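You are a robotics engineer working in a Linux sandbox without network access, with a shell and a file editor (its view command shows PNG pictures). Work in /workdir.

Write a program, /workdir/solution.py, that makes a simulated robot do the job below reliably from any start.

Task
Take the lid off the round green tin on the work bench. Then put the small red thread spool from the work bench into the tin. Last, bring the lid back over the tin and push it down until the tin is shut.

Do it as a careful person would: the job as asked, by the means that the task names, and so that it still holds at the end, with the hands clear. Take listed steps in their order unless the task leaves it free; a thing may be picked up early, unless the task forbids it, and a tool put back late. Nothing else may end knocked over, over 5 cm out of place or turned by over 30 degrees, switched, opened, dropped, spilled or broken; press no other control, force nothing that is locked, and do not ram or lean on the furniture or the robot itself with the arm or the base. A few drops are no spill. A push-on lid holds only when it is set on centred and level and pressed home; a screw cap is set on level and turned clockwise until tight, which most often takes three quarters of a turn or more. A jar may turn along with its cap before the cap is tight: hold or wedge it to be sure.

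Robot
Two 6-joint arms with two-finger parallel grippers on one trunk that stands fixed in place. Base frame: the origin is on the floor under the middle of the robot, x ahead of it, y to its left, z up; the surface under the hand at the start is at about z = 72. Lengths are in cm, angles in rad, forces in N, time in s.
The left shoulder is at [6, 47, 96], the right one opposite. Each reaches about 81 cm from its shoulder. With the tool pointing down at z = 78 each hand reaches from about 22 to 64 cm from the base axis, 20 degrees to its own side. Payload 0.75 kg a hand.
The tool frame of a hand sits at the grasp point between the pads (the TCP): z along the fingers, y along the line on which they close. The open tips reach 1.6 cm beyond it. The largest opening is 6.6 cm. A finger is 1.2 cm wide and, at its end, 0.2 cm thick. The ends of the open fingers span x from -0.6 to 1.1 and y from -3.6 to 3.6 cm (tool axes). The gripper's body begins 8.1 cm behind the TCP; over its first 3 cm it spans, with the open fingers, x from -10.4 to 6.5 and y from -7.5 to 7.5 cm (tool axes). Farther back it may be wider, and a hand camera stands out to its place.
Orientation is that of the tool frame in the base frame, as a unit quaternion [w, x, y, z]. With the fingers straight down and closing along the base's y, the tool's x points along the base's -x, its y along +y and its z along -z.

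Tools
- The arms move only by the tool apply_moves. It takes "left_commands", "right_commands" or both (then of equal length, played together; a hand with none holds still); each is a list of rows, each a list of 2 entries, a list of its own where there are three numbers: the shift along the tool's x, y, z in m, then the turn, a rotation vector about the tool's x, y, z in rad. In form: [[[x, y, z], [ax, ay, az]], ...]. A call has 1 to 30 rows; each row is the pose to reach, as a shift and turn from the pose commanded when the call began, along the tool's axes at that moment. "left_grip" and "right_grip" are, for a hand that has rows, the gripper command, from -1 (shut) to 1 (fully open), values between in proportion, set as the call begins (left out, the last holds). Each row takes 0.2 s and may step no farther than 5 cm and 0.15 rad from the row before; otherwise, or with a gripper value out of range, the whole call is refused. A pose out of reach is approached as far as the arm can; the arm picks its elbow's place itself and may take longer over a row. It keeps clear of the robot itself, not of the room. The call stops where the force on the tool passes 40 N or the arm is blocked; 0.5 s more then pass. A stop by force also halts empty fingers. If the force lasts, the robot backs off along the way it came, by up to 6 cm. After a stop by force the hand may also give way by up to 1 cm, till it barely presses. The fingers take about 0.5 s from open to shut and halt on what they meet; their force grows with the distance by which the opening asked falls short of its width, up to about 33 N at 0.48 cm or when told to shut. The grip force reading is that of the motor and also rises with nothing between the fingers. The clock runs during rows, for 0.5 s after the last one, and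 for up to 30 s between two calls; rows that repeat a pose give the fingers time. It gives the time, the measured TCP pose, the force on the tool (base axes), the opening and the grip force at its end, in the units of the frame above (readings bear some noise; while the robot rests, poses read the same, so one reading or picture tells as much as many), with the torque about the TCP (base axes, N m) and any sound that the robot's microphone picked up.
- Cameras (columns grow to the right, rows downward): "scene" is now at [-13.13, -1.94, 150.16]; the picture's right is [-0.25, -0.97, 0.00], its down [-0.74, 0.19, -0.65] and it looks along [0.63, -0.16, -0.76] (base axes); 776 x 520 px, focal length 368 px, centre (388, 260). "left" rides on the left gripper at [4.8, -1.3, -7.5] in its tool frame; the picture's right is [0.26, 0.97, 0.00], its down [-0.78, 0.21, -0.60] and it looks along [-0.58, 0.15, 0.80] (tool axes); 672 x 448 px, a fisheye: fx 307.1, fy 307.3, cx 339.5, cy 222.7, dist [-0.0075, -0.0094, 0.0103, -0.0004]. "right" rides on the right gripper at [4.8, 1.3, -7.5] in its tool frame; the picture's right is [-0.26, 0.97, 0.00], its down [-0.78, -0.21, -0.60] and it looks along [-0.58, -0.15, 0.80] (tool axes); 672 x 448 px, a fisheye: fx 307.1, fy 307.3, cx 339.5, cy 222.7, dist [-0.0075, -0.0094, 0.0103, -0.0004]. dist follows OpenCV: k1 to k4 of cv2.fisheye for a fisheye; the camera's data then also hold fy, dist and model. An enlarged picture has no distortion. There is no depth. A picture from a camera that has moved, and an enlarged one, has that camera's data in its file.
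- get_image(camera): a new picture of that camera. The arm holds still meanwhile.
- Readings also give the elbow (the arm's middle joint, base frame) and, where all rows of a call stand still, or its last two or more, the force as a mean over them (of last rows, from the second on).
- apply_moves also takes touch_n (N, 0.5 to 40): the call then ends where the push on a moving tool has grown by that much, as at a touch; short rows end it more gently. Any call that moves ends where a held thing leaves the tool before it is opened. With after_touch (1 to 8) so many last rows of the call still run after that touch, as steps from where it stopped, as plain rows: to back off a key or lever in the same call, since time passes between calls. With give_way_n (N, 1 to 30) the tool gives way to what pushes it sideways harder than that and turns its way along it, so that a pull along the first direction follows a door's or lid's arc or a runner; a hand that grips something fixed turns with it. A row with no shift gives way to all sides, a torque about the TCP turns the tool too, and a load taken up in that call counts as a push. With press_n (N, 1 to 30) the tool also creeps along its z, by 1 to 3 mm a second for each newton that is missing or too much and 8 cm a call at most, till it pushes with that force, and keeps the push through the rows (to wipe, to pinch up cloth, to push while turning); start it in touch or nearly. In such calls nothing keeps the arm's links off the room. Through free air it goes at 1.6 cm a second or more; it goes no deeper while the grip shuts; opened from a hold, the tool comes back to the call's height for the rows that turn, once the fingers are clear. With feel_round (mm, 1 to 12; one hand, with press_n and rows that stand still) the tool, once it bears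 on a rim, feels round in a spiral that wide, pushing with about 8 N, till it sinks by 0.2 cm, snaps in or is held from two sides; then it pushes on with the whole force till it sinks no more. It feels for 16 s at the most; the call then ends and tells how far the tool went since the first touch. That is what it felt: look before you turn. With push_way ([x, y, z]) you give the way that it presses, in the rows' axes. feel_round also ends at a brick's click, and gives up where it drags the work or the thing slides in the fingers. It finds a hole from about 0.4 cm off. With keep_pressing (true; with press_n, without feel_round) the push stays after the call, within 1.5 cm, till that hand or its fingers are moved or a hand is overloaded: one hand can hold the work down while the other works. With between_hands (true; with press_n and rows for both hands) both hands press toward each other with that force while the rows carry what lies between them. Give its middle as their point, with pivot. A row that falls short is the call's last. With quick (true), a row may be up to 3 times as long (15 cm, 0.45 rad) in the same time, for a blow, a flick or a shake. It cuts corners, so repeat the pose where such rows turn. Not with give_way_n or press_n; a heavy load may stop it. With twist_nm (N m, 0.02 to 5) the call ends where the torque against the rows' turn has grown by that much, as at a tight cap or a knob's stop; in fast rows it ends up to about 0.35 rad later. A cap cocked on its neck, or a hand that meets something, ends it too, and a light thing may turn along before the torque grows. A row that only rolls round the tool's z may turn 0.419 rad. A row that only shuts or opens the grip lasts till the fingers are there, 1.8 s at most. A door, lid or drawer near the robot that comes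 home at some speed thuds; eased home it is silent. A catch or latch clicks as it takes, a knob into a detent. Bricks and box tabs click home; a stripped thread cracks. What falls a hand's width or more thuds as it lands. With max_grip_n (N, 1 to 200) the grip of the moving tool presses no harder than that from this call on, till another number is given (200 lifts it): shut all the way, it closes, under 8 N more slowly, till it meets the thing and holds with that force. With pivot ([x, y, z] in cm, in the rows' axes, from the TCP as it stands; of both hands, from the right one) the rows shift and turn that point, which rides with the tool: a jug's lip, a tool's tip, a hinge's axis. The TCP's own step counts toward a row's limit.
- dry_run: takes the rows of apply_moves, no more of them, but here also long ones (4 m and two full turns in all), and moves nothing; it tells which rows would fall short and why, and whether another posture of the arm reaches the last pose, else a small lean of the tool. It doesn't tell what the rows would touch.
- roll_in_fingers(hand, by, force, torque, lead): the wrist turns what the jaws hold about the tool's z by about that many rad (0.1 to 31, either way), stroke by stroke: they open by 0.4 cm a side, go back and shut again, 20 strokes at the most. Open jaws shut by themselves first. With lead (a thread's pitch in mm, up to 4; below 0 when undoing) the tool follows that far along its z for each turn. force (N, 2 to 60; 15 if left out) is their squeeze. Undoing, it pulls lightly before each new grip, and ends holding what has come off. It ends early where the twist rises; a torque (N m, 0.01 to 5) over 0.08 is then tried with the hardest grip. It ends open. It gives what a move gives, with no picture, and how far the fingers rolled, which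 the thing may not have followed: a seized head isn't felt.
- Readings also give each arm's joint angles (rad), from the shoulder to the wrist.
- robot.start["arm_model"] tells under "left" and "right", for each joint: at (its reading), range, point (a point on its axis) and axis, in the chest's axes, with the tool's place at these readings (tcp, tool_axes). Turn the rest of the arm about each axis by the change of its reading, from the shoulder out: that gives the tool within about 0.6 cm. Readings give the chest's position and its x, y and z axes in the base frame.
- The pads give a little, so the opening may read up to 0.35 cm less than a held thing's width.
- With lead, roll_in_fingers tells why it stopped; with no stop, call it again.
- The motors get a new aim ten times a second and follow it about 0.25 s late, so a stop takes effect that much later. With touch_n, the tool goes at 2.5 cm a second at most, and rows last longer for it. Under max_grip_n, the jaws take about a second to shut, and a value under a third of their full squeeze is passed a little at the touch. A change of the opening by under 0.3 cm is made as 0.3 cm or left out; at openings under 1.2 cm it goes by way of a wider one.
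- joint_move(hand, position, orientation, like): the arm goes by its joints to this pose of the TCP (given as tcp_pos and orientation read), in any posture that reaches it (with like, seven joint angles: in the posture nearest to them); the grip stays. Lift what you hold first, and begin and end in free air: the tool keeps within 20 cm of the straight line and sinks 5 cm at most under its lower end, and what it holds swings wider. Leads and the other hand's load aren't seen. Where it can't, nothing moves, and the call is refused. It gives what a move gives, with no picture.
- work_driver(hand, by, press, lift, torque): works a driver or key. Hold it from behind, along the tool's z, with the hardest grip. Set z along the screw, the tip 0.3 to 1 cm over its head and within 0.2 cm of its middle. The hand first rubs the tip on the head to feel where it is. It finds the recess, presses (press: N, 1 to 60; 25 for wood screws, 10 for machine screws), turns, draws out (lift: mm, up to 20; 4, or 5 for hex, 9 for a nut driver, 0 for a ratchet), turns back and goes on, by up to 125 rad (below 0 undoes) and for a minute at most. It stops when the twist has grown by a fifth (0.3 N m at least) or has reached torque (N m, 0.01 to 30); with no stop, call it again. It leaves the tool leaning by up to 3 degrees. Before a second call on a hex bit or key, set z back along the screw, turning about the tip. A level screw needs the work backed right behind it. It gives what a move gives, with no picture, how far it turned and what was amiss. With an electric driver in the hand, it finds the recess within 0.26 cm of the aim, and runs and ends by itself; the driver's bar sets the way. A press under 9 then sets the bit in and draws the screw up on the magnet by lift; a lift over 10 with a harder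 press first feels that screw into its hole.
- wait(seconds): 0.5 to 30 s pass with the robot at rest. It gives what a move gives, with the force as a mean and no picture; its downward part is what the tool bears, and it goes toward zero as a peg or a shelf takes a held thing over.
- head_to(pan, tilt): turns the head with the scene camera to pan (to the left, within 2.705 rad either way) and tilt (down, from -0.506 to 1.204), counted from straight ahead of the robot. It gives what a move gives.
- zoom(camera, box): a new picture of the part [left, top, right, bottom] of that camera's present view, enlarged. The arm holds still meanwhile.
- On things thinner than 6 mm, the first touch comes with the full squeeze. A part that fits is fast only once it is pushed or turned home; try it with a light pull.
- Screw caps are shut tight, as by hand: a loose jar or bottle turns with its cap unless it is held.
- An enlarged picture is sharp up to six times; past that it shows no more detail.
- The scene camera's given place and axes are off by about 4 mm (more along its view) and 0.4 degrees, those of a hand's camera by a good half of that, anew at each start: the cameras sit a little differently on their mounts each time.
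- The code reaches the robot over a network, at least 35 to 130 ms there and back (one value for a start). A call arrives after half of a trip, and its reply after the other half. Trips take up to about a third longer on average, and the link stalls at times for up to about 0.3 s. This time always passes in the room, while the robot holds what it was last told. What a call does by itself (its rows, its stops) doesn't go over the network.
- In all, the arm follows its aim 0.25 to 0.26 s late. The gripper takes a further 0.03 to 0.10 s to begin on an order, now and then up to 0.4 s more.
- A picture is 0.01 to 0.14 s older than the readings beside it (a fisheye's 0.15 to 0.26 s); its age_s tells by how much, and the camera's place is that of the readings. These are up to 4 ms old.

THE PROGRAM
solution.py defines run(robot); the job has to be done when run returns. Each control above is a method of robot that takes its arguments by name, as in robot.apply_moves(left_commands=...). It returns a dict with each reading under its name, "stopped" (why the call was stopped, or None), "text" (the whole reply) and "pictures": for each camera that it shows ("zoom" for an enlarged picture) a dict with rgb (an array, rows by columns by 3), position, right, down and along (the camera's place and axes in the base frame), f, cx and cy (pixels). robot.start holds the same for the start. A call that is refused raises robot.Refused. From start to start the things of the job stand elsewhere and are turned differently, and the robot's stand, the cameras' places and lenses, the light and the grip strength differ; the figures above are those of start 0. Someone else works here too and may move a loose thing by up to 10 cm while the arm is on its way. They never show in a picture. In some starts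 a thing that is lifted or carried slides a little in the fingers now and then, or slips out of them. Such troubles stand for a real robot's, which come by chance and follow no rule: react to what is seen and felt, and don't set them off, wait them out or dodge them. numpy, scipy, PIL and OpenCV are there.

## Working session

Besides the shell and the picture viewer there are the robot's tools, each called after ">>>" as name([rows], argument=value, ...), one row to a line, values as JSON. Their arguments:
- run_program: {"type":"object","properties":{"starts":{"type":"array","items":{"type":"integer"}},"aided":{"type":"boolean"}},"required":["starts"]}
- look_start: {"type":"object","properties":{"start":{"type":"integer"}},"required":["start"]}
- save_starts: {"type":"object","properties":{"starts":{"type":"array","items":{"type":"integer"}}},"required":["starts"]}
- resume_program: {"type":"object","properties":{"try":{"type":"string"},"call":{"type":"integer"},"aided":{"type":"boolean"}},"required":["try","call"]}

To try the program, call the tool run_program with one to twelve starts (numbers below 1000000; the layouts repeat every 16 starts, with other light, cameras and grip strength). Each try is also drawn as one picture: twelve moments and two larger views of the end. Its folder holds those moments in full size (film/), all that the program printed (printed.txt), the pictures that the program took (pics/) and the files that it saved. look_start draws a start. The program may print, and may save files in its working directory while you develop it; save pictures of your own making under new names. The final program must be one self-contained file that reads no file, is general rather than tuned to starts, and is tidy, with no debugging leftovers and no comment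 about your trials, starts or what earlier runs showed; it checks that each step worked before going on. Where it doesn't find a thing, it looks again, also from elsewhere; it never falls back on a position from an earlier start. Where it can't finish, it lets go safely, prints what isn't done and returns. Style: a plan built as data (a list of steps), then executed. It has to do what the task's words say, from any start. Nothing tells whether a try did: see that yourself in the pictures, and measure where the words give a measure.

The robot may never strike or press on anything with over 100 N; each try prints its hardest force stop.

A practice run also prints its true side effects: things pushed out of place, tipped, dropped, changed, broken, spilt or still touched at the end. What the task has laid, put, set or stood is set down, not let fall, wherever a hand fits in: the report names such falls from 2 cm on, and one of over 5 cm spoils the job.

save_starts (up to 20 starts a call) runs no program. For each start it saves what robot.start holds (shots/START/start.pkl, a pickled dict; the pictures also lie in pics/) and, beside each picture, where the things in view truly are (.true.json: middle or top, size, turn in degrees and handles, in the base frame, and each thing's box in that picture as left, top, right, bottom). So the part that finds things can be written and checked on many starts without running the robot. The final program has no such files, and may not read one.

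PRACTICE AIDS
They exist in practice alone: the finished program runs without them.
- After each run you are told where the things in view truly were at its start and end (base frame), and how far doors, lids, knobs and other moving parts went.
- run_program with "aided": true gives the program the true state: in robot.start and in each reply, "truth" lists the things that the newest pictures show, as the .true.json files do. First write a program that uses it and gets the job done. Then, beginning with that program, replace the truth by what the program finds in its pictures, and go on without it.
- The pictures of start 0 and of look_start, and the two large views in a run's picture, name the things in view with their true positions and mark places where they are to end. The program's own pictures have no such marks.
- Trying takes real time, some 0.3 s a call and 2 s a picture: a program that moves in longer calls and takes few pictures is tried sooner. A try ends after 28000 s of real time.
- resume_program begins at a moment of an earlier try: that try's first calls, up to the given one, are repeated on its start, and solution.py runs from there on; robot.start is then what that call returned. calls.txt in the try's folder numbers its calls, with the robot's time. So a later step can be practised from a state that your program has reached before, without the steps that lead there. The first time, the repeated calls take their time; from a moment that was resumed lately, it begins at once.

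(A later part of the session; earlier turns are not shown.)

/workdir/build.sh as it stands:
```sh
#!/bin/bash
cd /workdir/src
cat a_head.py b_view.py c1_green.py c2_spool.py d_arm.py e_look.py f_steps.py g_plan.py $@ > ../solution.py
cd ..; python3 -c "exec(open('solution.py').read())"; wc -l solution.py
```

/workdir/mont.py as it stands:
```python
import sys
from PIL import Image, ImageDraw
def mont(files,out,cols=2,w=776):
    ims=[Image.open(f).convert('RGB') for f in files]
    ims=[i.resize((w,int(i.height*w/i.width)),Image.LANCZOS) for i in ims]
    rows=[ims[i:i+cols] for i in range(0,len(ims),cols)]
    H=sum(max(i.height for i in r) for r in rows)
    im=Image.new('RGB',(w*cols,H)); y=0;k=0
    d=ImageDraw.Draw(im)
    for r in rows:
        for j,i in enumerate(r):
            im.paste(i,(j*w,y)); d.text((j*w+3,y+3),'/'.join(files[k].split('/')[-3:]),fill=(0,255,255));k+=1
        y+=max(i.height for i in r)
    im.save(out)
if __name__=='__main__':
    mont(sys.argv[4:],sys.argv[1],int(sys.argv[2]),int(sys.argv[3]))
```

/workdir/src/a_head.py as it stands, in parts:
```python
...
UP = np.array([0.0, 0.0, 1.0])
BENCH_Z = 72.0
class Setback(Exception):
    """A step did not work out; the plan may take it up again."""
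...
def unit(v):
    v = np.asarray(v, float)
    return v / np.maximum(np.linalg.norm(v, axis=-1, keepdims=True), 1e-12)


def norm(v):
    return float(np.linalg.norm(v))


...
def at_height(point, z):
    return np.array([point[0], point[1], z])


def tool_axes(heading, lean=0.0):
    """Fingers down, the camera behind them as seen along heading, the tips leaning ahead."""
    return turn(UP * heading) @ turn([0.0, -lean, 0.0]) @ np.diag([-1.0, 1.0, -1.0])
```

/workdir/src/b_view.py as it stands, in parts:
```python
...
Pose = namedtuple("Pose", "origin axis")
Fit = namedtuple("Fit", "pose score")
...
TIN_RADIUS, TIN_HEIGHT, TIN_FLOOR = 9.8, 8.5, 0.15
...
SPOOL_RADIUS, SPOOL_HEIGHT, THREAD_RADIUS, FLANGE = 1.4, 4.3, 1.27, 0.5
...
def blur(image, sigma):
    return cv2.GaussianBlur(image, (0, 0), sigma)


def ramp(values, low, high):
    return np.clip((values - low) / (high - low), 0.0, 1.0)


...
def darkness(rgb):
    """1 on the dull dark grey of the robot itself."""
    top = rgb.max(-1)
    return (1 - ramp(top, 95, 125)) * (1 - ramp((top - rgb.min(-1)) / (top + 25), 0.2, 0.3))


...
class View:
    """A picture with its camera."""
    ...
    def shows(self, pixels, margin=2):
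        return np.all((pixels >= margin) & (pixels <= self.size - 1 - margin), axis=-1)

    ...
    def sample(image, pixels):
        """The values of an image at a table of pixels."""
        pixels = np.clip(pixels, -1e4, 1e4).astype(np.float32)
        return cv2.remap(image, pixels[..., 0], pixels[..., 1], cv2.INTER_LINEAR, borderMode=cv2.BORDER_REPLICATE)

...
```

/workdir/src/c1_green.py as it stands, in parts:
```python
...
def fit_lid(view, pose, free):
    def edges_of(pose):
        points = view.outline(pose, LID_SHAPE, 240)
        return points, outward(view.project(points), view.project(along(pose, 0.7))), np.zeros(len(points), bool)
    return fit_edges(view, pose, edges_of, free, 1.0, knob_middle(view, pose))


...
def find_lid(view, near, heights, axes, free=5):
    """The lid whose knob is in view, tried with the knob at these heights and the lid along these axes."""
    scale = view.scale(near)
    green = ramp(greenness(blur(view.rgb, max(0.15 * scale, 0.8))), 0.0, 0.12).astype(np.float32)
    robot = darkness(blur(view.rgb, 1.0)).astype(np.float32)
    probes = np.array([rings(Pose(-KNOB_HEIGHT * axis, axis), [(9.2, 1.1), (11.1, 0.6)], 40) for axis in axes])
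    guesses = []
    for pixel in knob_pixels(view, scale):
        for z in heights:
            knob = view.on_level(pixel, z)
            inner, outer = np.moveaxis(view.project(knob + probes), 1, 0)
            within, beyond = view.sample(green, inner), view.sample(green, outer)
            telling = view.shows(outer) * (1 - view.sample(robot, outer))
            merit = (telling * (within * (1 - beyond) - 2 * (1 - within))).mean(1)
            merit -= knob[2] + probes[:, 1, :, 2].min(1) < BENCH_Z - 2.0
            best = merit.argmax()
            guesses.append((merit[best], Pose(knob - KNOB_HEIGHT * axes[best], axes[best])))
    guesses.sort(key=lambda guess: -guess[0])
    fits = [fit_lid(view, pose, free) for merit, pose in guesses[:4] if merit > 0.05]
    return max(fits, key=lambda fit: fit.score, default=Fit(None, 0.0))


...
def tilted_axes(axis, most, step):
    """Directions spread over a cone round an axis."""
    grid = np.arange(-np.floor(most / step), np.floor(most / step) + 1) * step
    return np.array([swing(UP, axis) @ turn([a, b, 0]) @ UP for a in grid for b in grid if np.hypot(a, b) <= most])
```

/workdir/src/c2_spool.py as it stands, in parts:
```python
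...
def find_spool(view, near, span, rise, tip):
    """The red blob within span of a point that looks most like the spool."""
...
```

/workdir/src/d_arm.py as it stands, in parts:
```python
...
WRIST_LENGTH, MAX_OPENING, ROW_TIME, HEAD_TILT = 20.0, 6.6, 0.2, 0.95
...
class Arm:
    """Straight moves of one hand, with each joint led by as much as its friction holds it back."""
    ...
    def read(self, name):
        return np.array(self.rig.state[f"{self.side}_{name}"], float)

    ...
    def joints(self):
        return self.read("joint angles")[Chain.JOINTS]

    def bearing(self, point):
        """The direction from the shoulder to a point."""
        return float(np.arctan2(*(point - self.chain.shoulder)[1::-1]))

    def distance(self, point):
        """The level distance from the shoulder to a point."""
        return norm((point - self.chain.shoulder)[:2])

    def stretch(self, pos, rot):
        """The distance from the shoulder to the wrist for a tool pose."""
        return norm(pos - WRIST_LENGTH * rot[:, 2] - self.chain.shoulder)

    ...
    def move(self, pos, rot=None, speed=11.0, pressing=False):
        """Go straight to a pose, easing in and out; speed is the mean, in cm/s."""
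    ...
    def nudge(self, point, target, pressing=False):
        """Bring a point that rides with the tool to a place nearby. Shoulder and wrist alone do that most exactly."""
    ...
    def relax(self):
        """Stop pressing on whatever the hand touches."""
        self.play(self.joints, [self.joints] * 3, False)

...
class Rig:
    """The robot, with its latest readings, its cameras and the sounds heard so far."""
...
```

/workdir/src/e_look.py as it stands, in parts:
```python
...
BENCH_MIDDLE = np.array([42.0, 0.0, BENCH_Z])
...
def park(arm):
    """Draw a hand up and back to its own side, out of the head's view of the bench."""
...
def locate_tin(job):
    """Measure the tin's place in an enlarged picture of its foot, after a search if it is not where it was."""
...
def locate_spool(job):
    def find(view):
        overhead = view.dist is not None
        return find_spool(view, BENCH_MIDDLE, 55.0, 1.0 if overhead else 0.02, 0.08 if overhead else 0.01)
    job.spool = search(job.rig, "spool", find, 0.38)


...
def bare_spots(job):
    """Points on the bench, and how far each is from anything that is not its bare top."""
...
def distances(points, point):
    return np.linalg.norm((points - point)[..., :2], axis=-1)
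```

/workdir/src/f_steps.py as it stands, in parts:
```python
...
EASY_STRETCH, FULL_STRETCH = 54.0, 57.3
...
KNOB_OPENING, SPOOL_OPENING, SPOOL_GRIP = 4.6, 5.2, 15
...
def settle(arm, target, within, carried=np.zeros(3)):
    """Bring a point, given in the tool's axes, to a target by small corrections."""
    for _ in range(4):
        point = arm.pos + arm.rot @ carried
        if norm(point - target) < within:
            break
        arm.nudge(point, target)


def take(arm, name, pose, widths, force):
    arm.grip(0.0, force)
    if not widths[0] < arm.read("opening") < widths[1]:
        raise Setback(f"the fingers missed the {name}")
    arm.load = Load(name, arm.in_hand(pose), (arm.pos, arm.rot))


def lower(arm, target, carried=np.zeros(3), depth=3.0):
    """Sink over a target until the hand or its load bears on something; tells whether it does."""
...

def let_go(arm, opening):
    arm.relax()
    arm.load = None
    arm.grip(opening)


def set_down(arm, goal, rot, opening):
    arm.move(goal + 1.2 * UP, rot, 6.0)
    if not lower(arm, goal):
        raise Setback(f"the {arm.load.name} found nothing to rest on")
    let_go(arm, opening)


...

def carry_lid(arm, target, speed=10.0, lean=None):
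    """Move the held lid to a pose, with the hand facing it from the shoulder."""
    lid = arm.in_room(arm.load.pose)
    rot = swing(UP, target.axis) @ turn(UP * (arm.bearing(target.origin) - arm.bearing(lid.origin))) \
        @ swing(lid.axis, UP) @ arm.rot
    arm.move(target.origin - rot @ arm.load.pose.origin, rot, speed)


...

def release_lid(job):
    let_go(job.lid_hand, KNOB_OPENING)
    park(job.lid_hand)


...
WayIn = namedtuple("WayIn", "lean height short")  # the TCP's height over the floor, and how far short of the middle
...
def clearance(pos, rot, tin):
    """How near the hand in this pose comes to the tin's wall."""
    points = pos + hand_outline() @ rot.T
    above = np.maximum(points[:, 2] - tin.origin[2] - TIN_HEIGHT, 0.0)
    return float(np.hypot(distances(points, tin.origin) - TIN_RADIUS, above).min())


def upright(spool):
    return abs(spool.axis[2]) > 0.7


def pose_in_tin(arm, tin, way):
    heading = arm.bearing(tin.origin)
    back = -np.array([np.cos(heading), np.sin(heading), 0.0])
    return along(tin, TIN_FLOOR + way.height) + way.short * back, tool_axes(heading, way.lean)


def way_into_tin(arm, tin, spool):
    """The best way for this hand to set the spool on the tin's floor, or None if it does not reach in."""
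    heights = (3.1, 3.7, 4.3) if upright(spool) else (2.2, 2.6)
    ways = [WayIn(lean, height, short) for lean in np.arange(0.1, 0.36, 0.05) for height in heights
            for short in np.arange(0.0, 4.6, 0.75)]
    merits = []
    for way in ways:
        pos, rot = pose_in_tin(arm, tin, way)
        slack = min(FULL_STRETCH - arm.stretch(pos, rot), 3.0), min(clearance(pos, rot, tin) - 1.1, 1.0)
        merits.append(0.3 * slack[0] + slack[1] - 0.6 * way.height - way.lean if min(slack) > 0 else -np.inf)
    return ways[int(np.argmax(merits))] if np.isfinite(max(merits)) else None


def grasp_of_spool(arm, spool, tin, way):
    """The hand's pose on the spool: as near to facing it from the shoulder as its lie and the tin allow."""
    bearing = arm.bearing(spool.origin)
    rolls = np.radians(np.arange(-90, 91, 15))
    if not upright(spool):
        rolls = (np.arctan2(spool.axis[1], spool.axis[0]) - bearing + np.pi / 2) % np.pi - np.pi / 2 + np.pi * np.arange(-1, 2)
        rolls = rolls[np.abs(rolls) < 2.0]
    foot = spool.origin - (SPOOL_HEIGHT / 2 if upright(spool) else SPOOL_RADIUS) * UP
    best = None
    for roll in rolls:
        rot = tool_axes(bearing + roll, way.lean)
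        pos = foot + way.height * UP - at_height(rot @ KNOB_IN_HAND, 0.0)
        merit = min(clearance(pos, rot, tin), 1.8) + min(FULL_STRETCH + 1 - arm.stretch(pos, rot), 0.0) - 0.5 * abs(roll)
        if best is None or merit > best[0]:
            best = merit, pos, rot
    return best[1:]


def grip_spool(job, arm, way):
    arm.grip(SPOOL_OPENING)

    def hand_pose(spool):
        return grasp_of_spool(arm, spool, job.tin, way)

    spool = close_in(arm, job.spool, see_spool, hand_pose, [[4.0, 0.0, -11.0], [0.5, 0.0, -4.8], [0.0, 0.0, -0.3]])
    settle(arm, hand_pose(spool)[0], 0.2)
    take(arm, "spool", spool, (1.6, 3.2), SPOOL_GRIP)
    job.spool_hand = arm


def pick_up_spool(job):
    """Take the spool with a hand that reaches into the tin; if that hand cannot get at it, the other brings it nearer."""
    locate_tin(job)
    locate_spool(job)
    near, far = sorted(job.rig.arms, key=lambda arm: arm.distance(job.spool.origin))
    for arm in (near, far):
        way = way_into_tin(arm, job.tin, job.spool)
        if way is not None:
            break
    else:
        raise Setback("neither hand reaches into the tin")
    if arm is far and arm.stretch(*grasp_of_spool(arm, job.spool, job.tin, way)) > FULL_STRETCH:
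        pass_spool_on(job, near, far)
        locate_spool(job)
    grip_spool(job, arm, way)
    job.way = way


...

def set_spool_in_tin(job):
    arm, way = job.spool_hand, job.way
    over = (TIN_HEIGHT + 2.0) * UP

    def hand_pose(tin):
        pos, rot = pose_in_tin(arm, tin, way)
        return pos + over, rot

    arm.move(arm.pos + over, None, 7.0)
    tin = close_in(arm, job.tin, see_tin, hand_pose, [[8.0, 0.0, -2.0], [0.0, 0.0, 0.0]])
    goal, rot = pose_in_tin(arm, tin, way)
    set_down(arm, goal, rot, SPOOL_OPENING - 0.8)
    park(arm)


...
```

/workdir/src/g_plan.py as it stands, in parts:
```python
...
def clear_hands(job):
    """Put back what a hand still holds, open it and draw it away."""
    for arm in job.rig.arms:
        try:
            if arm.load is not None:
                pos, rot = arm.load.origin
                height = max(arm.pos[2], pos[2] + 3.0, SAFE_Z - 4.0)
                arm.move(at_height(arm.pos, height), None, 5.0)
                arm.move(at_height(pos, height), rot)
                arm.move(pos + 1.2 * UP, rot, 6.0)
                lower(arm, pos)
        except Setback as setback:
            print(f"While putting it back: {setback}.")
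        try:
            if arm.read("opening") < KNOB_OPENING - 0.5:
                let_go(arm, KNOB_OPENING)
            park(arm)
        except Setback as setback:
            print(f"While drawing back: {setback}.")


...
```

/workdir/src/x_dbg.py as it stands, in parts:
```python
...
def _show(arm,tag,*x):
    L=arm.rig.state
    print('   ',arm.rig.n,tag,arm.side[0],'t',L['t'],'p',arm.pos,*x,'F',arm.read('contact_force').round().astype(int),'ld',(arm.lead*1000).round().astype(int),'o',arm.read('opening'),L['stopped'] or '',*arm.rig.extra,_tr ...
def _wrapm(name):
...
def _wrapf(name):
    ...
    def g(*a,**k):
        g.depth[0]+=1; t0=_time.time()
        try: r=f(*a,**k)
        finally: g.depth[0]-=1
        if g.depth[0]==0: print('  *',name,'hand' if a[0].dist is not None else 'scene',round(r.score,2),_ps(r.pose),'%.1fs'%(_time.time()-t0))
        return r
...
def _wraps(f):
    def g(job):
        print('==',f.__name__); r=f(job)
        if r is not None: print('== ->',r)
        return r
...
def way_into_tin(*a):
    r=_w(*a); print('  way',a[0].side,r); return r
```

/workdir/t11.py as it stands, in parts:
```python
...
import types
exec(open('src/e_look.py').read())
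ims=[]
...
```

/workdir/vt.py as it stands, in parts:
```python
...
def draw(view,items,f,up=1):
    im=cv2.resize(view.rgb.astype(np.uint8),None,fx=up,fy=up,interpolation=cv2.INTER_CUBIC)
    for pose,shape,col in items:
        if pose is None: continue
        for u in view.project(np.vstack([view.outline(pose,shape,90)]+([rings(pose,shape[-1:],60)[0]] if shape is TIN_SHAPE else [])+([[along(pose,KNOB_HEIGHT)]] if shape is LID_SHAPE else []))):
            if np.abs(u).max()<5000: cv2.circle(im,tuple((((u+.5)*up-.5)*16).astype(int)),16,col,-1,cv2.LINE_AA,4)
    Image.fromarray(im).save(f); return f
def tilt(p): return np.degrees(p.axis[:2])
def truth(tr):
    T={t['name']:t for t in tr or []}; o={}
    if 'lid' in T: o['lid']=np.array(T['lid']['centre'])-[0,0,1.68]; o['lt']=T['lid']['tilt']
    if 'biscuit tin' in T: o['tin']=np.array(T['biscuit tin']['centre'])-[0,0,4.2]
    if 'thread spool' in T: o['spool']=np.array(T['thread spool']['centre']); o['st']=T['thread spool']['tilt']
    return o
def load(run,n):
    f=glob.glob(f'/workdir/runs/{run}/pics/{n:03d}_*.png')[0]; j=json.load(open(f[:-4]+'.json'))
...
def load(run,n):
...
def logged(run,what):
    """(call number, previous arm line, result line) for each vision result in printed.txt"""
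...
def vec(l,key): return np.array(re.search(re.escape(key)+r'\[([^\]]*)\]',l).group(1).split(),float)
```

View /tmp/m.png

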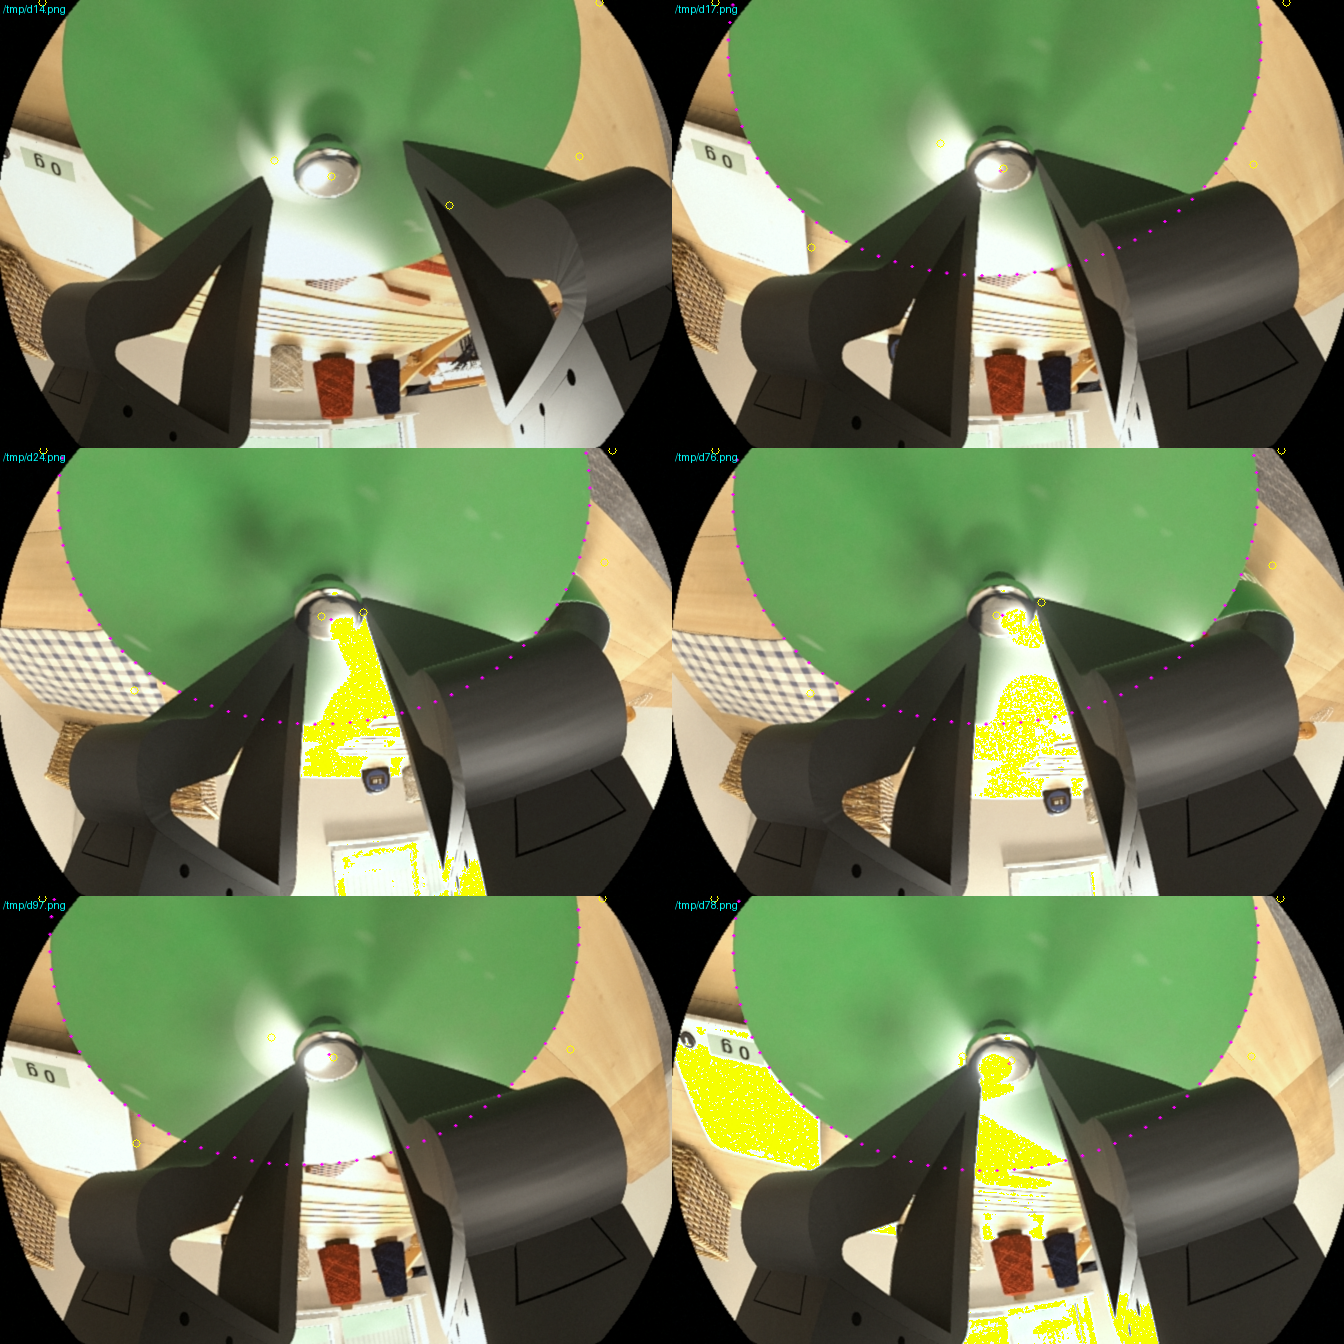

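```bash
cd /workdir && python3 - <<'E'
s=open('src/c1_green.py').read()
s=s.replace('''    robot = darkness(blur(view.rgb, 1.0)).astype(np.float32)
    probes''','''    robot = darkness(blur(view.rgb, 1.0)).astype(np.float32)
    glare = ramp(blur(view.rgb, 1.0).min(-1), 170, 210).astype(np.float32)
    probes''')
s=s.replace('''            telling = view.shows(outer) * (1 - view.sample(robot, outer))
''','''            telling = view.shows(outer) * (1 - view.sample(robot, outer)) * (1 - view.sample(glare, inner))
''')
s=s.replace('''    fits = [fit_lid(view, pose, free) for merit, pose in guesses[:4] if merit > 0.05]
    return max(fits, key=lambda fit: fit.score, default=Fit(None, 0.0))
''','''    fits = [fit_lid(view, pose, free) for merit, pose in guesses[:4] if merit > -0.05]
    return fit_lid(view, max(fits, key=lambda fit: fit.score).pose, free) if fits else Fit(None, 0.0)
''')
open('src/c1_green.py','w').write(s)
s=open('vt.py').read()
s=s.replace("cv2.resize(view.rgb.astype(np.uint8)","cv2.resize(np.clip(view.rgb,0,255).astype(np.uint8)")
open('vt.py','w').write(s)
E
cat > t13.py <<'E'
from vt import *
rng=np.random.default_rng(0)
for run in sys.argv[1:]:
  for n,prev,res in logged(run,'_lid'):
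    v=View(load(run,n)); T=vec(prev,' L'); R=[];t0=time.time()
    for k in range(5):
        g=T+[0,0,3.4]+rng.normal(0,.25,3); ax=unit(UP+rng.normal(0,.03,3))
        F=find_lid(v,g,g[2]+np.linspace(-1.5,1.5,5),tilted_axes(ax,0.15,0.07))
        R.append(np.r_[F.score,F.pose.origin-T,tilt(F.pose)] if F.pose else np.zeros(6))
    R=np.array(R); sp=np.ptp(R,axis=0)
    print(run,n,np.median(R,0),'spread',sp,'%.2f'%((time.time()-t0)/5),'***' if sp[1:3].max()>.1 or sp[4:].max()>.8 else '')
E
python3 t13.py 011_start1 011_start2 011_start3 011_start4 | cut -c1-150
```

```text
011_start1 10 [ 0.95  0.3   0.6   0.07  0.07 -1.05] spread [0.   0.   0.   0.   0.01 0.01] 0.38 
011_start1 12 [ 0.87  0.39  0.53 -0.1  -0.26 -1.32] spread [0.   0.   0.   0.   0.01 0.02] 0.40 
011_start1 14 [ 0.85  0.29  0.26 -0.17 -0.46 -1.16] spread [0.   0.01 0.   0.   0.03 0.02] 0.40 
011_start1 17 [ 0.78  0.28  0.35  0.19 -0.46 -1.29] spread [0.01 0.01 0.01 0.   0.1  0.08] 0.39 
011_start1 21 [ 0.8   0.28  0.3   0.09  0.34 -0.34] spread [0.   0.01 0.01 0.   0.05 0.07] 0.32 
011_start1 24 [ 0.77  0.37  0.17  0.13 -1.57 -2.79] spread [0.   0.01 0.01 0.   0.07 0.04] 0.31 
011_start2 10 [ 0.91  0.35 -0.3   0.18  0.24  2.11] spread [0.   0.   0.   0.   0.01 0.02] 0.29 
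011_start2 12 [ 0.85  0.56 -0.35  0.22  0.39  2.13] spread [0.   0.01 0.   0.   0.05 0.01] 0.32 
011_start2 14 [ 0.81  0.47 -0.34  0.28  0.41  1.98] spread [0.   0.01 0.   0.   0.05 0.02] 0.31 
011_start2 18 [ 0.88  0.5  -0.3   0.29  0.44  2.1 ] spread [0.   0.   0.   0.   0.02 0.03] 0.32 
011_start2 22 [ 0.86  0.46 -0.3   0.31  1.22  2.97] spread [0.01 0.02 0.01 0.   0.14 0.1 ] 0.32 
011_start2 25 [ 0.69  0.31 -0.21  0.25 -0.04  1.27] spread [0.02 0.01 0.01 0.   0.08 0.03] 0.35 
011_start2 64 [ 0.99  0.05 -0.17  0.05  1.15  1.8 ] spread [0.01 0.   0.   0.   0.01 0.01] 0.30 
011_start2 66 [ 0.86  0.25 -0.13  0.14  1.26  1.53] spread [0.   0.   0.   0.   0.02 0.01] 0.34 
011_start2 68 [ 0.84  0.29 -0.08  0.23  1.2   1.32] spread [0.   0.   0.   0.   0.03 0.02] 0.34 
011_start2 72 [ 0.9   0.26 -0.07  0.29  1.2   1.28] spread [0.01 0.02 0.01 0.   0.12 0.04] 0.41 
011_start2 75 [ 0.73  0.32 -0.14  0.3   1.63  1.35] spread [0.01 0.02 0.01 0.   0.12 0.08] 0.37 
011_start2 77 [ 0.86  0.42 -0.25  0.34  1.1   3.89] spread [0.   0.01 0.   0.   0.06 0.02] 0.43 
011_start2 96 [ 0.92  0.32 -0.37  0.19  0.24  2.18] spread [0.01 0.   0.   0.   0.02 0.01] 0.31 
011_start2 98 [ 0.85  0.53 -0.33  0.26  0.38  2.18] spread [0.03 0.01 0.   0.   0.04 0.03] 0.29 
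011_start2 100 [ 0.8   0.5  -0.28  0.25  0.36  2.01] spread [0.01 0.   0.   0.   0.01 0.01] 0.31 
011_start2 103 [ 0.86  0.4  -0.23  0.31  0.52  1.94] spread [0.01 0.01 0.01 0.   0.1  0.07] 0.31 
011_start2 106 [ 0.85  0.46 -0.24  0.26  0.53  2.23] spread [0.01 0.   0.   0.   0.02 0.03] 0.30 
011_start2 108 [ 0.86  0.45 -0.23  0.34  0.73  2.55] spread [0.01 0.   0.   0.   0.03 0.04] 0.31 
011_start2 117 [ 0.86  0.4  -0.34  0.3   3.74  4.83] spread [0.   0.   0.01 0.   0.02 0.05] 0.29 
011_start2 124 [ 0.86  0.46 -0.21  0.33  0.66  1.62] spread [0.   0.01 0.   0.   0.07 0.02] 0.30 
011_start3 10 [ 0.83 -0.21 -0.56  0.09  1.21  0.89] spread [0.   0.   0.   0.   0.01 0.  ] 0.31 
011_start3 12 [ 0.78  0.05 -0.5   0.1   1.03  0.64] spread [0.01 0.01 0.   0.   0.07 0.02] 0.35 
011_start3 14 [ 0.78  0.07 -0.56  0.15  0.93  0.63] spread [0.   0.01 0.01 0.   0.07 0.04] 0.37 
011_start3 17 [ 0.81  0.05 -0.64  0.27  0.76  0.94] spread [0.01 0.02 0.01 0.   0.13 0.06] 0.38 
011_start3 21 [ 0.76 -0.01 -0.5   0.3   1.72  1.18] spread [0.02 0.01 0.01 0.   0.07 0.03] 0.39 
011_start3 24 [ 0.67  0.   -0.48  0.26 -1.98 -2.49] spread [0.   0.01 0.01 0.   0.08 0.08] 0.35 
011_start3 65 [ 0.81 -0.02 -0.4   0.09  1.27  0.4 ] spread [0.01 0.   0.   0.   0.02 0.  ] 0.30 
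011_start3 67 [ 0.78 -0.03 -0.51  0.08  1.25  0.49] spread [0.01 0.01 0.   0.   0.06 0.04] 0.32 
011_start3 69 [ 0.77  0.04 -0.44  0.16  0.9   0.44] spread [0.   0.01 0.01 0.   0.04 0.03] 0.34 
011_start3 73 [ 0.83 -0.09 -0.59  0.35  0.84  0.12] spread [0.01 0.02 0.02 0.   0.12 0.11] 0.31 
011_start3 76 [ 0.7  -0.07 -0.5   0.33  1.15  0.07] spread [0.   0.01 0.   0.   0.04 0.04] 0.32 
011_start3 78 [ 0.82 -0.08 -0.41  0.32  2.66 -4.14] spread [0.15 0.13 0.13 0.01 0.34 1.19] 0.40 ***
011_start3 81 [ 0.81  0.04 -0.59  0.43 -0.62 -0.81] spread [0.   0.02 0.02 0.   0.1  0.13] 0.37 
011_start3 90 [ 0.83 -0.01 -0.56  0.26  1.53 -1.91] spread [0.01 0.01 0.01 0.   0.09 0.07] 0.39 
011_start3 97 [ 0.8   0.03 -0.55  0.26  2.67 -0.37] spread [0.01 0.02 0.01 0.   0.11 0.05] 0.36 
011_start4 10 [ 0.97 -0.34  0.97  0.13  0.82 -1.98] spread [0.   0.   0.   0.   0.01 0.  ] 0.30 
011_start4 12 [ 0.9   0.    0.93  0.03  0.54 -2.41] spread [0.01 0.01 0.   0.   0.08 0.03] 0.32 
011_start4 14 [ 0.87 -0.01  0.6   0.05  0.42 -2.18] spread [0.01 0.02 0.01 0.   0.11 0.04] 0.36 
011_start4 18 [ 0.92 -0.08  0.59  0.23  0.27 -2.15] spread [0.   0.   0.01 0.   0.02 0.04] 0.33 
011_start4 22 [ 0.92 -0.18  0.54  0.14  1.22 -1.01] spread [0.   0.01 0.01 0.   0.06 0.05] 0.32 
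011_start4 25 [ 0.77  0.08  0.49  0.16 -0.57 -3.81] spread [0.   0.02 0.   0.   0.1  0.01] 0.40 
011_start4 64 [ 0.96  0.18  0.82 -0.05  0.12 -1.61] spread [0.   0.   0.   0.   0.02 0.01] 0.33 
011_start4 66 [ 0.99  0.22  0.52 -0.04 -0.39 -1.71] spread [0.   0.   0.   0.   0.02 0.01] 0.35 
011_start4 68 [ 0.96  0.13  0.37 -0.02 -0.57 -1.69] spread [0.   0.   0.   0.   0.01 0.01] 0.36 
011_start4 74 [ 1.    0.16  0.39  0.11 -0.65 -1.7 ] spread [0.   0.01 0.01 0.   0.06 0.04] 0.49 
011_start4 77 [ 0.79  0.05  0.47  0.09 -0.03 -0.86] spread [0.01 0.02 0.01 0.   0.1  0.08] 0.50 
011_start4 79 [ 0.98 -0.15  0.63  0.12  0.41 -1.64] spread [0.   0.   0.   0.   0.01 0.03] 0.47 
011_start4 88 [ 0.93 -0.18  0.6   0.12  3.09 -0.25] spread [0.   0.   0.   0.   0.03 0.03] 0.47 
011_start4 95 [ 0.94 -0.2   0.57  0.18  2.65 -1.26] spread [0.   0.   0.01 0.   0.03 0.07] 0.49 
```

```bash
cd /workdir && cat src/st2.py | cut -c1-300; sed -n 76,80p runs/011_start2/calls.txt | cut -c1-300; grep -n "arm_model" exp.py lib0.py | head; python3 - <<'E'
import pickle
for s in (2,3,18):
    st=pickle.load(open(f'/workdir/shots/{s}/start.pkl','rb')); print(list(st.keys())); print(st['arm_model']['right'])
E
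```

```text
START=b'\x80\x04\x95\xad\x06\x00\x00\x00\x00\x00\x00}\x94(\x8c\x04left\x94}\x94(\x8c\x02at\x94]\x94(G?\xed\x80\n|Z\xc4rG?\xd8=F\xb2k\xf8wG\x00\x00\x00\x00\x00\x00\x00\x00G?\xf4\x83\x90B\xd8\xc2\xa4G\xbfA\n\x13\x7f8\xc5CG?\xf7\xefI\xcfV\xea\xc8G?\xed{\xc7\xf7z\xf6@e\x8c\x05range\x94]\x94(]\x94(G\xc0\
76 103.3 s apply_moves
77 103.4 s get_image
78 103.8 s zoom
79 105.3 s apply_moves
80 106.6 s apply_moves
lib0.py:75:        m=start['arm_model'][h]; c=np.array(start['chest position'],float); A=np.array(start['chest axes'],float).T
['stopped', 'text', 't', 'left_tcp_pos', 'left_orientation', 'left_contact_force', 'left_torque', 'left_opening', 'left_gripper_force', 'left_joint angles', 'left_elbow', 'right_tcp_pos', 'right_orientation', 'right_contact_force', 'right_torque', 'right_opening', 'right_gripper_force', 'right_joint angles', 'right_elbow', 'chest position', 'chest axes', 'head pan, tilt', 'pictures', 'arm_model']
{'at': [1.03917, 0.13788, 0.0, 1.28212, 0.00035, 1.73538, 1.03882], 'range': [[-3.05433, 3.05433], [-1.81514, 1.22173], [0.0, 0.0], [0.03491, 3.10669], [-3.05433, 3.05433], [-1.8326, 2.19911], [-3.05433, 3.05433]], 'point': [[6.0, -47.0, -4.8], [6.0, -47.0, 0.0], [6.0, -47.0, 0.0], [11.08, -38.36, 28.9], [21.1, -21.32, 31.9], [26.11, -12.8, 33.41], [26.04, -12.92, 22.93]], 'axis': [[0.0, 0.0, 1.0], [-0.862, 0.5069, 0.0], [0.0, 0.0, 0.0], [-0.862, 0.5069, 0.0], [0.5011, 0.8522, 0.1503], [-0.862, 0.5068, 0.0003], [-0.0071, -0.0116, -0.9999]], 'slides': [False, False, False, False, False, False, False], 'tcp': [25.98, -13.03, 13.43], 'tool_axes': [[-1.0, 0.0003, 0.0063], [0.0002, 0.9999, -0.0116], [-0.0063, -0.0116, -0.9999]]}
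['stopped', 'text', 't', 'left_tcp_pos', 'left_orientation', 'left_contact_force', 'left_torque', 'left_opening', 'left_gripper_force', 'left_joint angles', 'left_elbow', 'right_tcp_pos', 'right_orientation', 'right_contact_force', 'right_torque', 'right_opening', 'right_gripper_force', 'right_joint angles', 'right_elbow', 'chest position', 'chest axes', 'head pan, tilt', 'pictures', 'arm_model']
{'at': [0.93131, 0.41085, 0.0, 1.23465, -0.00122, 1.5118, 0.93044], 'range': [[-3.05433, 3.05433], [-1.81514, 1.22173], [0.0, 0.0], [0.03491, 3.10669], [-3.05433, 3.05433], [-1.8326, 2.19911], [-3.05433, 3.05433]], 'point': [[6.0, -47.0, -4.8], [6.0, -47.0, 0.0], [6.0, -47.0, 0.0], [16.41, -33.0, 25.12], [28.31, -17.0, 23.63], [34.26, -9.0, 22.89], [34.17, -9.14, 12.41]], 'axis': [[0.0, 0.0, 1.0], [-0.8024, 0.5967, 0.0], [0.0, 0.0, 0.0], [-0.8024, 0.5967, 0.0], [0.5951, 0.8002, -0.0746], [-0.8025, 0.5967, -0.0012], [-0.0084, -0.0133, -0.9999]], 'slides': [False, False, False, False, False, False, False], 'tcp': [34.1, -9.26, 2.92], 'tool_axes': [[-1.0, -0.0002, 0.0076], [-0.0003, 0.9999, -0.0133], [-0.0076, -0.0133, -0.9999]]}
['stopped', 'text', 't', 'left_tcp_pos', 'left_orientation', 'left_contact_force', 'left_torque', 'left_opening', 'left_gripper_force', 'left_joint angles', 'left_elbow', 'right_tcp_pos', 'right_orientation', 'right_contact_force', 'right_torque', 'right_opening', 'right_gripper_force', 'right_joint angles', 'right_elbow', 'chest position', 'chest axes', 'head pan, tilt', 'pictures', 'arm_model']
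{'at': [0.86603, 0.06056, 0.0, 1.45176, -0.00035, 1.64183, 0.86586], 'range': [[-3.05433, 3.05433], [-1.81514, 1.22173], [0.0, 0.0], [0.03491, 3.10669], [-3.05433, 3.05433], [-1.8326, 2.19911], [-3.05433, 3.05433]], 'point': [[6.0, -47.0, -4.81], [6.0, -47.0, 0.0], [6.0, -47.0, 0.0], [11.03, -41.09, 29.58], [23.96, -25.88, 30.75], [30.43, -18.28, 31.34], [30.35, -18.38, 20.86]], 'axis': [[0.0, 0.0, 1.0], [-0.7617, 0.6479, 0.0], [0.0, 0.0, 0.0], [-0.7617, 0.6479, 0.0], [0.6468, 0.7604, 0.0584], [-0.7617, 0.6479, -0.0004], [-0.0079, -0.0098, -0.9999]], 'slides': [False, False, False, False, False, False, False], 'tcp': [30.28, -18.47, 11.36], 'tool_axes': [[-1.0, 0.0007, 0.0071], [0.0006, 1.0, -0.0098], [-0.0071, -0.0098, -0.9999]]}
```

```bash
cd /workdir && python3 - <<'E'
def sub(f,a,b):
    s=open(f).read(); assert s.count(a)==1,(f,a,s.count(a)); open(f,'w').write(s.replace(a,b))
F='src/f_steps.py'
sub(F,'''    """Bring a point, given in the tool's axes, to a target by small corrections."""
    for _ in range(4):
        point = arm.pos + arm.rot @ carried
        if norm(point - target) < within:
            break
        arm.nudge(point, target)
''','''    """Bring a point, given in the tool's axes, to a target by small corrections; its height matters less."""
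    for _ in range(4):
        point = arm.pos + arm.rot @ carried
        if abs(point[2] - target[2]) > 0.3:
            arm.nudge(point, target)
        elif distances(point, target) > within:
            arm.nudge(point, at_height(target, point[2]))
''')
sub(F,'''def let_go(arm, opening):
    arm.relax()
    arm.load''','''def let_go(arm, opening):
    arm.load''')
sub(F,'''found nothing to rest on")
''','''found nothing to rest on")
    arm.relax()
''')
sub(F,'speed=10.0, lean=None):','speed=10.0):')
sub(F,'''def release_lid(job):
''','''def release_lid(job):
    """Open the fingers while they still press: the least rise of the shut hand would pull the lid off again."""
''')
a=open(F).read(); i=a.index('def way_into_tin('); j=a.index('def grasp_of_spool(')
a=a[:i]+'''def foot_of(spool):
    return spool.origin - (SPOOL_HEIGHT / 2 if upright(spool) else SPOOL_RADIUS) * UP


def way_into_tin(arm, tin, spool):
    """The best way for this hand to take the spool and set it on the tin's floor, and the room that this leaves."""
    def merit(way):
        pos, rot = pose_in_tin(arm, tin, way)
        taking = arm.stretch(foot_of(spool) + way.height * UP, tool_axes(arm.bearing(spool.origin), way.lean))
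        reach, room = FULL_STRETCH - max(arm.stretch(pos, rot), taking), clearance(pos, rot, tin) - 1.1
        return min(reach, room, 0.0), 0.3 * min(reach, 3.0) + min(room, 1.0) - 0.6 * way.height - way.lean

    heights = (3.1, 3.7, 4.3) if upright(spool) else (2.2, 2.6, 3.0)
    best = max((WayIn(lean, height, short) for lean in np.arange(0.1, 0.41, 0.05) for height in heights
                for short in np.arange(0.0, 4.6, 0.75)), key=merit)
    return merit(best), best


'''+a[j:]
a=a.replace('''    foot = spool.origin - (SPOOL_HEIGHT / 2 if upright(spool) else SPOOL_RADIUS) * UP
''','').replace("pos = foot + way.height * UP","pos = foot_of(spool) + way.height * UP")
i=a.index('def pick_up_spool('); j=a.index('def set_spool_in_tin(')
a=a[:i]+'''def choose_spool_hand(job):
    """Look afresh and choose the hand for the spool; tells by how much even that hand lacks reach or room."""
    locate_tin(job)
    locate_spool(job)
    (slack, _), job.way, job.spool_hand = max(((*way_into_tin(arm, job.tin, job.spool), arm) for arm in job.rig.arms),
                                              key=lambda choice: choice[0])
    return -slack


def pick_up_spool(job):
    """Take the spool with a hand that also reaches into the tin; if none does, the other brings it nearer first."""
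    arms = job.rig.arms
    if choose_spool_hand(job) > 0.0:
        giver, taker = (min(arms, key=lambda arm: arm.distance(thing.origin)) for thing in (job.spool, job.tin))
        if giver is not taker:
            pass_spool_on(job, giver, taker)
        if choose_spool_hand(job) > 0.6:
            raise Setback("neither hand reaches both the spool and the tin's floor")
    grip_spool(job, job.spool_hand, job.way)


def pass_spool_on(job, arm, other):
    """Set the spool down on bare wood where both hands reach it."""
    spots, room = bare_spots(job)
    reach = np.maximum(distances(spots, arm.chain.shoulder), distances(spots, other.chain.shoulder))
    apart = distances(spots, job.tin.origin) - TIN_RADIUS
    spot = spots[np.argmin(np.maximum(reach, EASY_STRETCH) + 2.0 * np.maximum(6.5 - room, 0.0)
                           + np.maximum(7.0 - apart, 0.0) + 0.05 * distances(spots, job.spool.origin))]
    excess = max(arm.distance(spot), arm.distance(job.spool.origin)) - EASY_STRETCH
    way = WayIn(float(np.arcsin(np.clip(excess / WRIST_LENGTH, 0.1, 0.4))), 3.1 if upright(job.spool) else 2.2, 0.0)
    grip_spool(job, arm, way)
    goal, rot = at_height(spot, arm.pos[2]), tool_axes(arm.bearing(spot), way.lean)
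    rise = (BENCH_Z + TIN_HEIGHT + 2.0 + way.height - arm.pos[2]) * UP
    arm.move(arm.pos + rise, None, 7.0)
    arm.move(goal + rise, rot, 9.0)
    set_down(arm, goal, rot, SPOOL_OPENING)
    park(arm)


'''+a[j:]
a=a.replace('''    take(arm, "spool", spool, (1.6, 3.2), SPOOL_GRIP)
    job.spool_hand = arm
''','''    take(arm, "spool", spool, (1.6, 3.2), SPOOL_GRIP)
''')
open(F,'w').write(a)
sub('src/e_look.py','''        overhead = view.dist is not None
        return find_spool(view, BENCH_MIDDLE, 55.0, 1.0 if overhead else 0.02, 0.08 if overhead else 0.01)
''','''        if view.dist is None:
            return find_spool(view, BENCH_MIDDLE, 55.0, 0.02, 0.01)
        fit = find_spool(view, BENCH_MIDDLE, 55.0, 1.0, 0.05)
        return fit._replace(score=fit.score - 0.12)
''')
sub('src/g_plan.py','''                lower(arm, pos)
''','''                lower(arm, pos)
                arm.relax()
''')
# debug log to file
s=open('src/x_dbg.py').read()
s=s.replace("_TR={}\n","_TR={}\n_print=print\ndef _log(*a):\n    with open('dbg.txt','a') as f: _print(*a,file=f)\ndef print(*a):\n    _print(*a); _log('!!',*a)\n")
s=s.replace("    print('   ',arm","    _log('   ',arm").replace("print('  *'","_log('  *'").replace("print('==',","_log('==',").replace("print('== ->'","_log('== ->'").replace("print('  way'","_log('  way'")
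s+='''import json as _json
_play=Arm.play
def play(self,start,path,pressing):
    lead0=self.lead.copy(); import inspect; who=[f.function for f in inspect.stack(0)[1:5]]
    try: return _play(self,start,path,pressing)
    finally:
        with open('joints.txt','a') as f: _print(_json.dumps(dict(n=self.rig.n,side=self.side,who=who,pressing=pressing,q0=start.tolist(),goal=path[-1].tolist(),q1=self.joints.tolist(),lead0=lead0.tolist(),lead1=self.lead.tolist())),file=f)
Arm.play=play
'''
open('src/x_dbg.py','w').write(s)
E
./build.sh x_dbg.py; rm -f dbg.txt joints.txt
cat > t14.py <<'E'
from vt import *
import types
for n in ('d_arm','e_look','f_steps'): exec(open(f'src/{n}.py').read())
for s in range(16):
    st=pickle.load(open(f'shots/{s}/start.pkl','rb')); v=View(st['pictures']['scene'])
    T=truth(json.load(open(f'shots/{s}/pics/000_scene.true.json'))['things'])
    rig=Rig(types.SimpleNamespace(start=st)); rig.enlarged=lambda *a:v
    job=types.SimpleNamespace(rig=rig,tin=Pose(T['tin'],UP),spool=Pose(T['spool'],UP))
    t0=time.time(); ws=[way_into_tin(a,job.tin,job.spool) for a in rig.arms]
    print(s,T['tin'],T['spool'],[(np.round(m,2),np.round(w,2)) for m,w in ws],round(time.time()-t0,2))
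    if max(w[0][0] for w in ws)<0:
        arm,other=rig.arms
        spots, room = bare_spots(job)
        reach = np.maximum(distances(spots, arm.chain.shoulder), distances(spots, other.chain.shoulder))
        apart = distances(spots, job.tin.origin) - TIN_RADIUS
        i=np.argmin(np.maximum(reach, EASY_STRETCH) + 2.0 * np.maximum(6.5 - room, 0.0)+ np.maximum(7.0 - apart, 0.0) + 0.05 * distances(spots, job.spool.origin))
        sp=Pose(spots[i]+[0,0,2.15],UP); m,w=way_into_tin(other,job.tin,sp); g=grasp_of_spool(other,sp,job.tin,w)
        print('    relay',spots[i],'room',room[i],'apart',apart[i].round(1),np.round(m,2),np.round(w,2),'clear',round(clearance(*g,job.tin),2),'stretch',round(other.stretch(*g),1))
E
python3 t14.py
```

```text
1295 solution.py
0 [38.2  0.7 72. ] [46.4 23.2 74.1] [(array([ 0.  , -0.06]), array([0.1 , 3.1 , 0.75])), (array([-15.92,  -7.98]), array([0.4, 4.3, 0. ]))] 0.09
1 [ 46.4 -10.2  72. ] [46.2 10.1 74.1] [(array([-0.79, -3.19]), array([0.4, 3.1, 4.5])), (array([-4.77, -4.63]), array([0.4, 4.3, 0. ]))] 0.05
    relay [35.  1. 72.] room 5.9922495 apart 6.2 [ 0.   -0.06] [0.1 3.1 0. ] clear 1.72 stretch 54.5
2 [39.5 -7.6 72. ] [27.9 10.6 74.1] [(array([ 0.  , -2.63]), array([0.2, 4.3, 3. ])), (array([ 0.  , -1.64]), array([0.25, 4.3 , 0.  ]))] 0.06
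3 [43.5 -0.8 72. ] [45.8 16.1 74.1] [(array([ 0.  , -1.22]), array([0.15, 3.1 , 0.75])), (array([-9.54, -6.06]), array([0.4, 4.3, 0. ]))] 0.05
4 [40.8 -3.4 72. ] [38.  33.  74.1] [(array([ 0.  , -1.51]), array([0.2, 3.7, 0. ])), (array([-21.08,  -9.53]), array([0.4, 4.3, 0. ]))] 0.05
5 [40.8 -3.9 72. ] [46.3 19.4 74.1] [(array([ 0.  , -1.64]), array([0.2 , 3.7 , 0.75])), (array([-12.59,  -6.98]), array([0.4, 4.3, 0. ]))] 0.09
6 [39.5 -7.4 72. ] [35.7 19.2 74.1] [(array([ 0.  , -2.42]), array([0.3 , 3.7 , 0.75])), (array([-7.49, -5.45]), array([0.4, 4.3, 0. ]))] 0.09
7 [46.4 -7.1 72. ] [36.6 19.6 74.1] [(array([-0.69, -3.73]), array([0.35, 4.3 , 3.  ])), (array([-8.21, -5.66]), array([0.4, 4.3, 0. ]))] 0.09
    relay [38.  7. 72.] room 6.5 apart 6.6 [ 0.   -2.08] [0.3 4.3 0. ] clear 2.44 stretch 57.9
8 [ 41.9 -11.7  72. ] [34.6 12.2 74.1] [(array([-0.79, -2.83]), array([0.4, 3.1, 4.5])), (array([-0.67, -3.4 ]), array([0.4, 4.3, 0. ]))] 0.09
    relay [32.  1. 72.] room 6.0 apart 6.3 [ 0.   -0.06] [0.1 3.1 0. ] clear 1.67 stretch 53.0
9 [40.9 -0.8 72. ] [29.8 16.5 74.1] [(array([ 0. , -0.7]), array([0.1 , 3.1 , 0.75])), (array([-2.74, -4.02]), array([0.4, 4.3, 0. ]))] 0.08
10 [ 45.5 -10.1  72. ] [35.8 15.  74.1] [(array([-0.79, -3.02]), array([0.4, 3.1, 4.5])), (array([-3.7 , -4.31]), array([0.4, 4.3, 0. ]))] 0.08
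    relay [35.  1. 72.] room 5.9984493 apart 5.5 [ 0.   -0.06] [0.1 3.1 0. ] clear 1.71 stretch 55.3
11 [37.1 -1.8 72. ] [30.  12.1 74.1] [(array([ 0. , -0.3]), array([0.1 , 3.1 , 0.75])), (array([ 0.  , -2.58]), array([0.35, 4.3 , 0.  ]))] 0.08
12 [41.6 -6.5 72. ] [44.8 22.  74.1] [(array([ 0.  , -2.69]), array([0.2, 4.3, 3. ])), (array([-14.08,  -7.43]), array([0.4, 4.3, 0. ]))] 0.09
13 [40.1 -6.5 72. ] [42.6  9.5 74.1] [(array([ 0. , -2.3]), array([0.3 , 3.7 , 0.75])), (array([-2.24, -3.87]), array([0.4, 4.3, 0. ]))] 0.09
14 [46.5 -7.9 72. ] [46.  16.6 74.1] [(array([-0.79, -2.66]), array([0.4, 3.1, 4.5])), (array([-10.03,  -6.21]), array([0.4, 4.3, 0. ]))] 0.09
    relay [35.  4. 72.] room 6.1968994 apart 6.7 [ 0.   -0.73] [0.2 3.7 0. ] clear 2.35 stretch 55.1
15 [38.6 -4.3 72. ] [29.2 20.4 74.1] [(array([ 0.  , -1.24]), array([0.15, 3.1 , 0.75])), (array([-6.2 , -5.06]), array([0.4, 4.3, 0. ]))] 0.09
```

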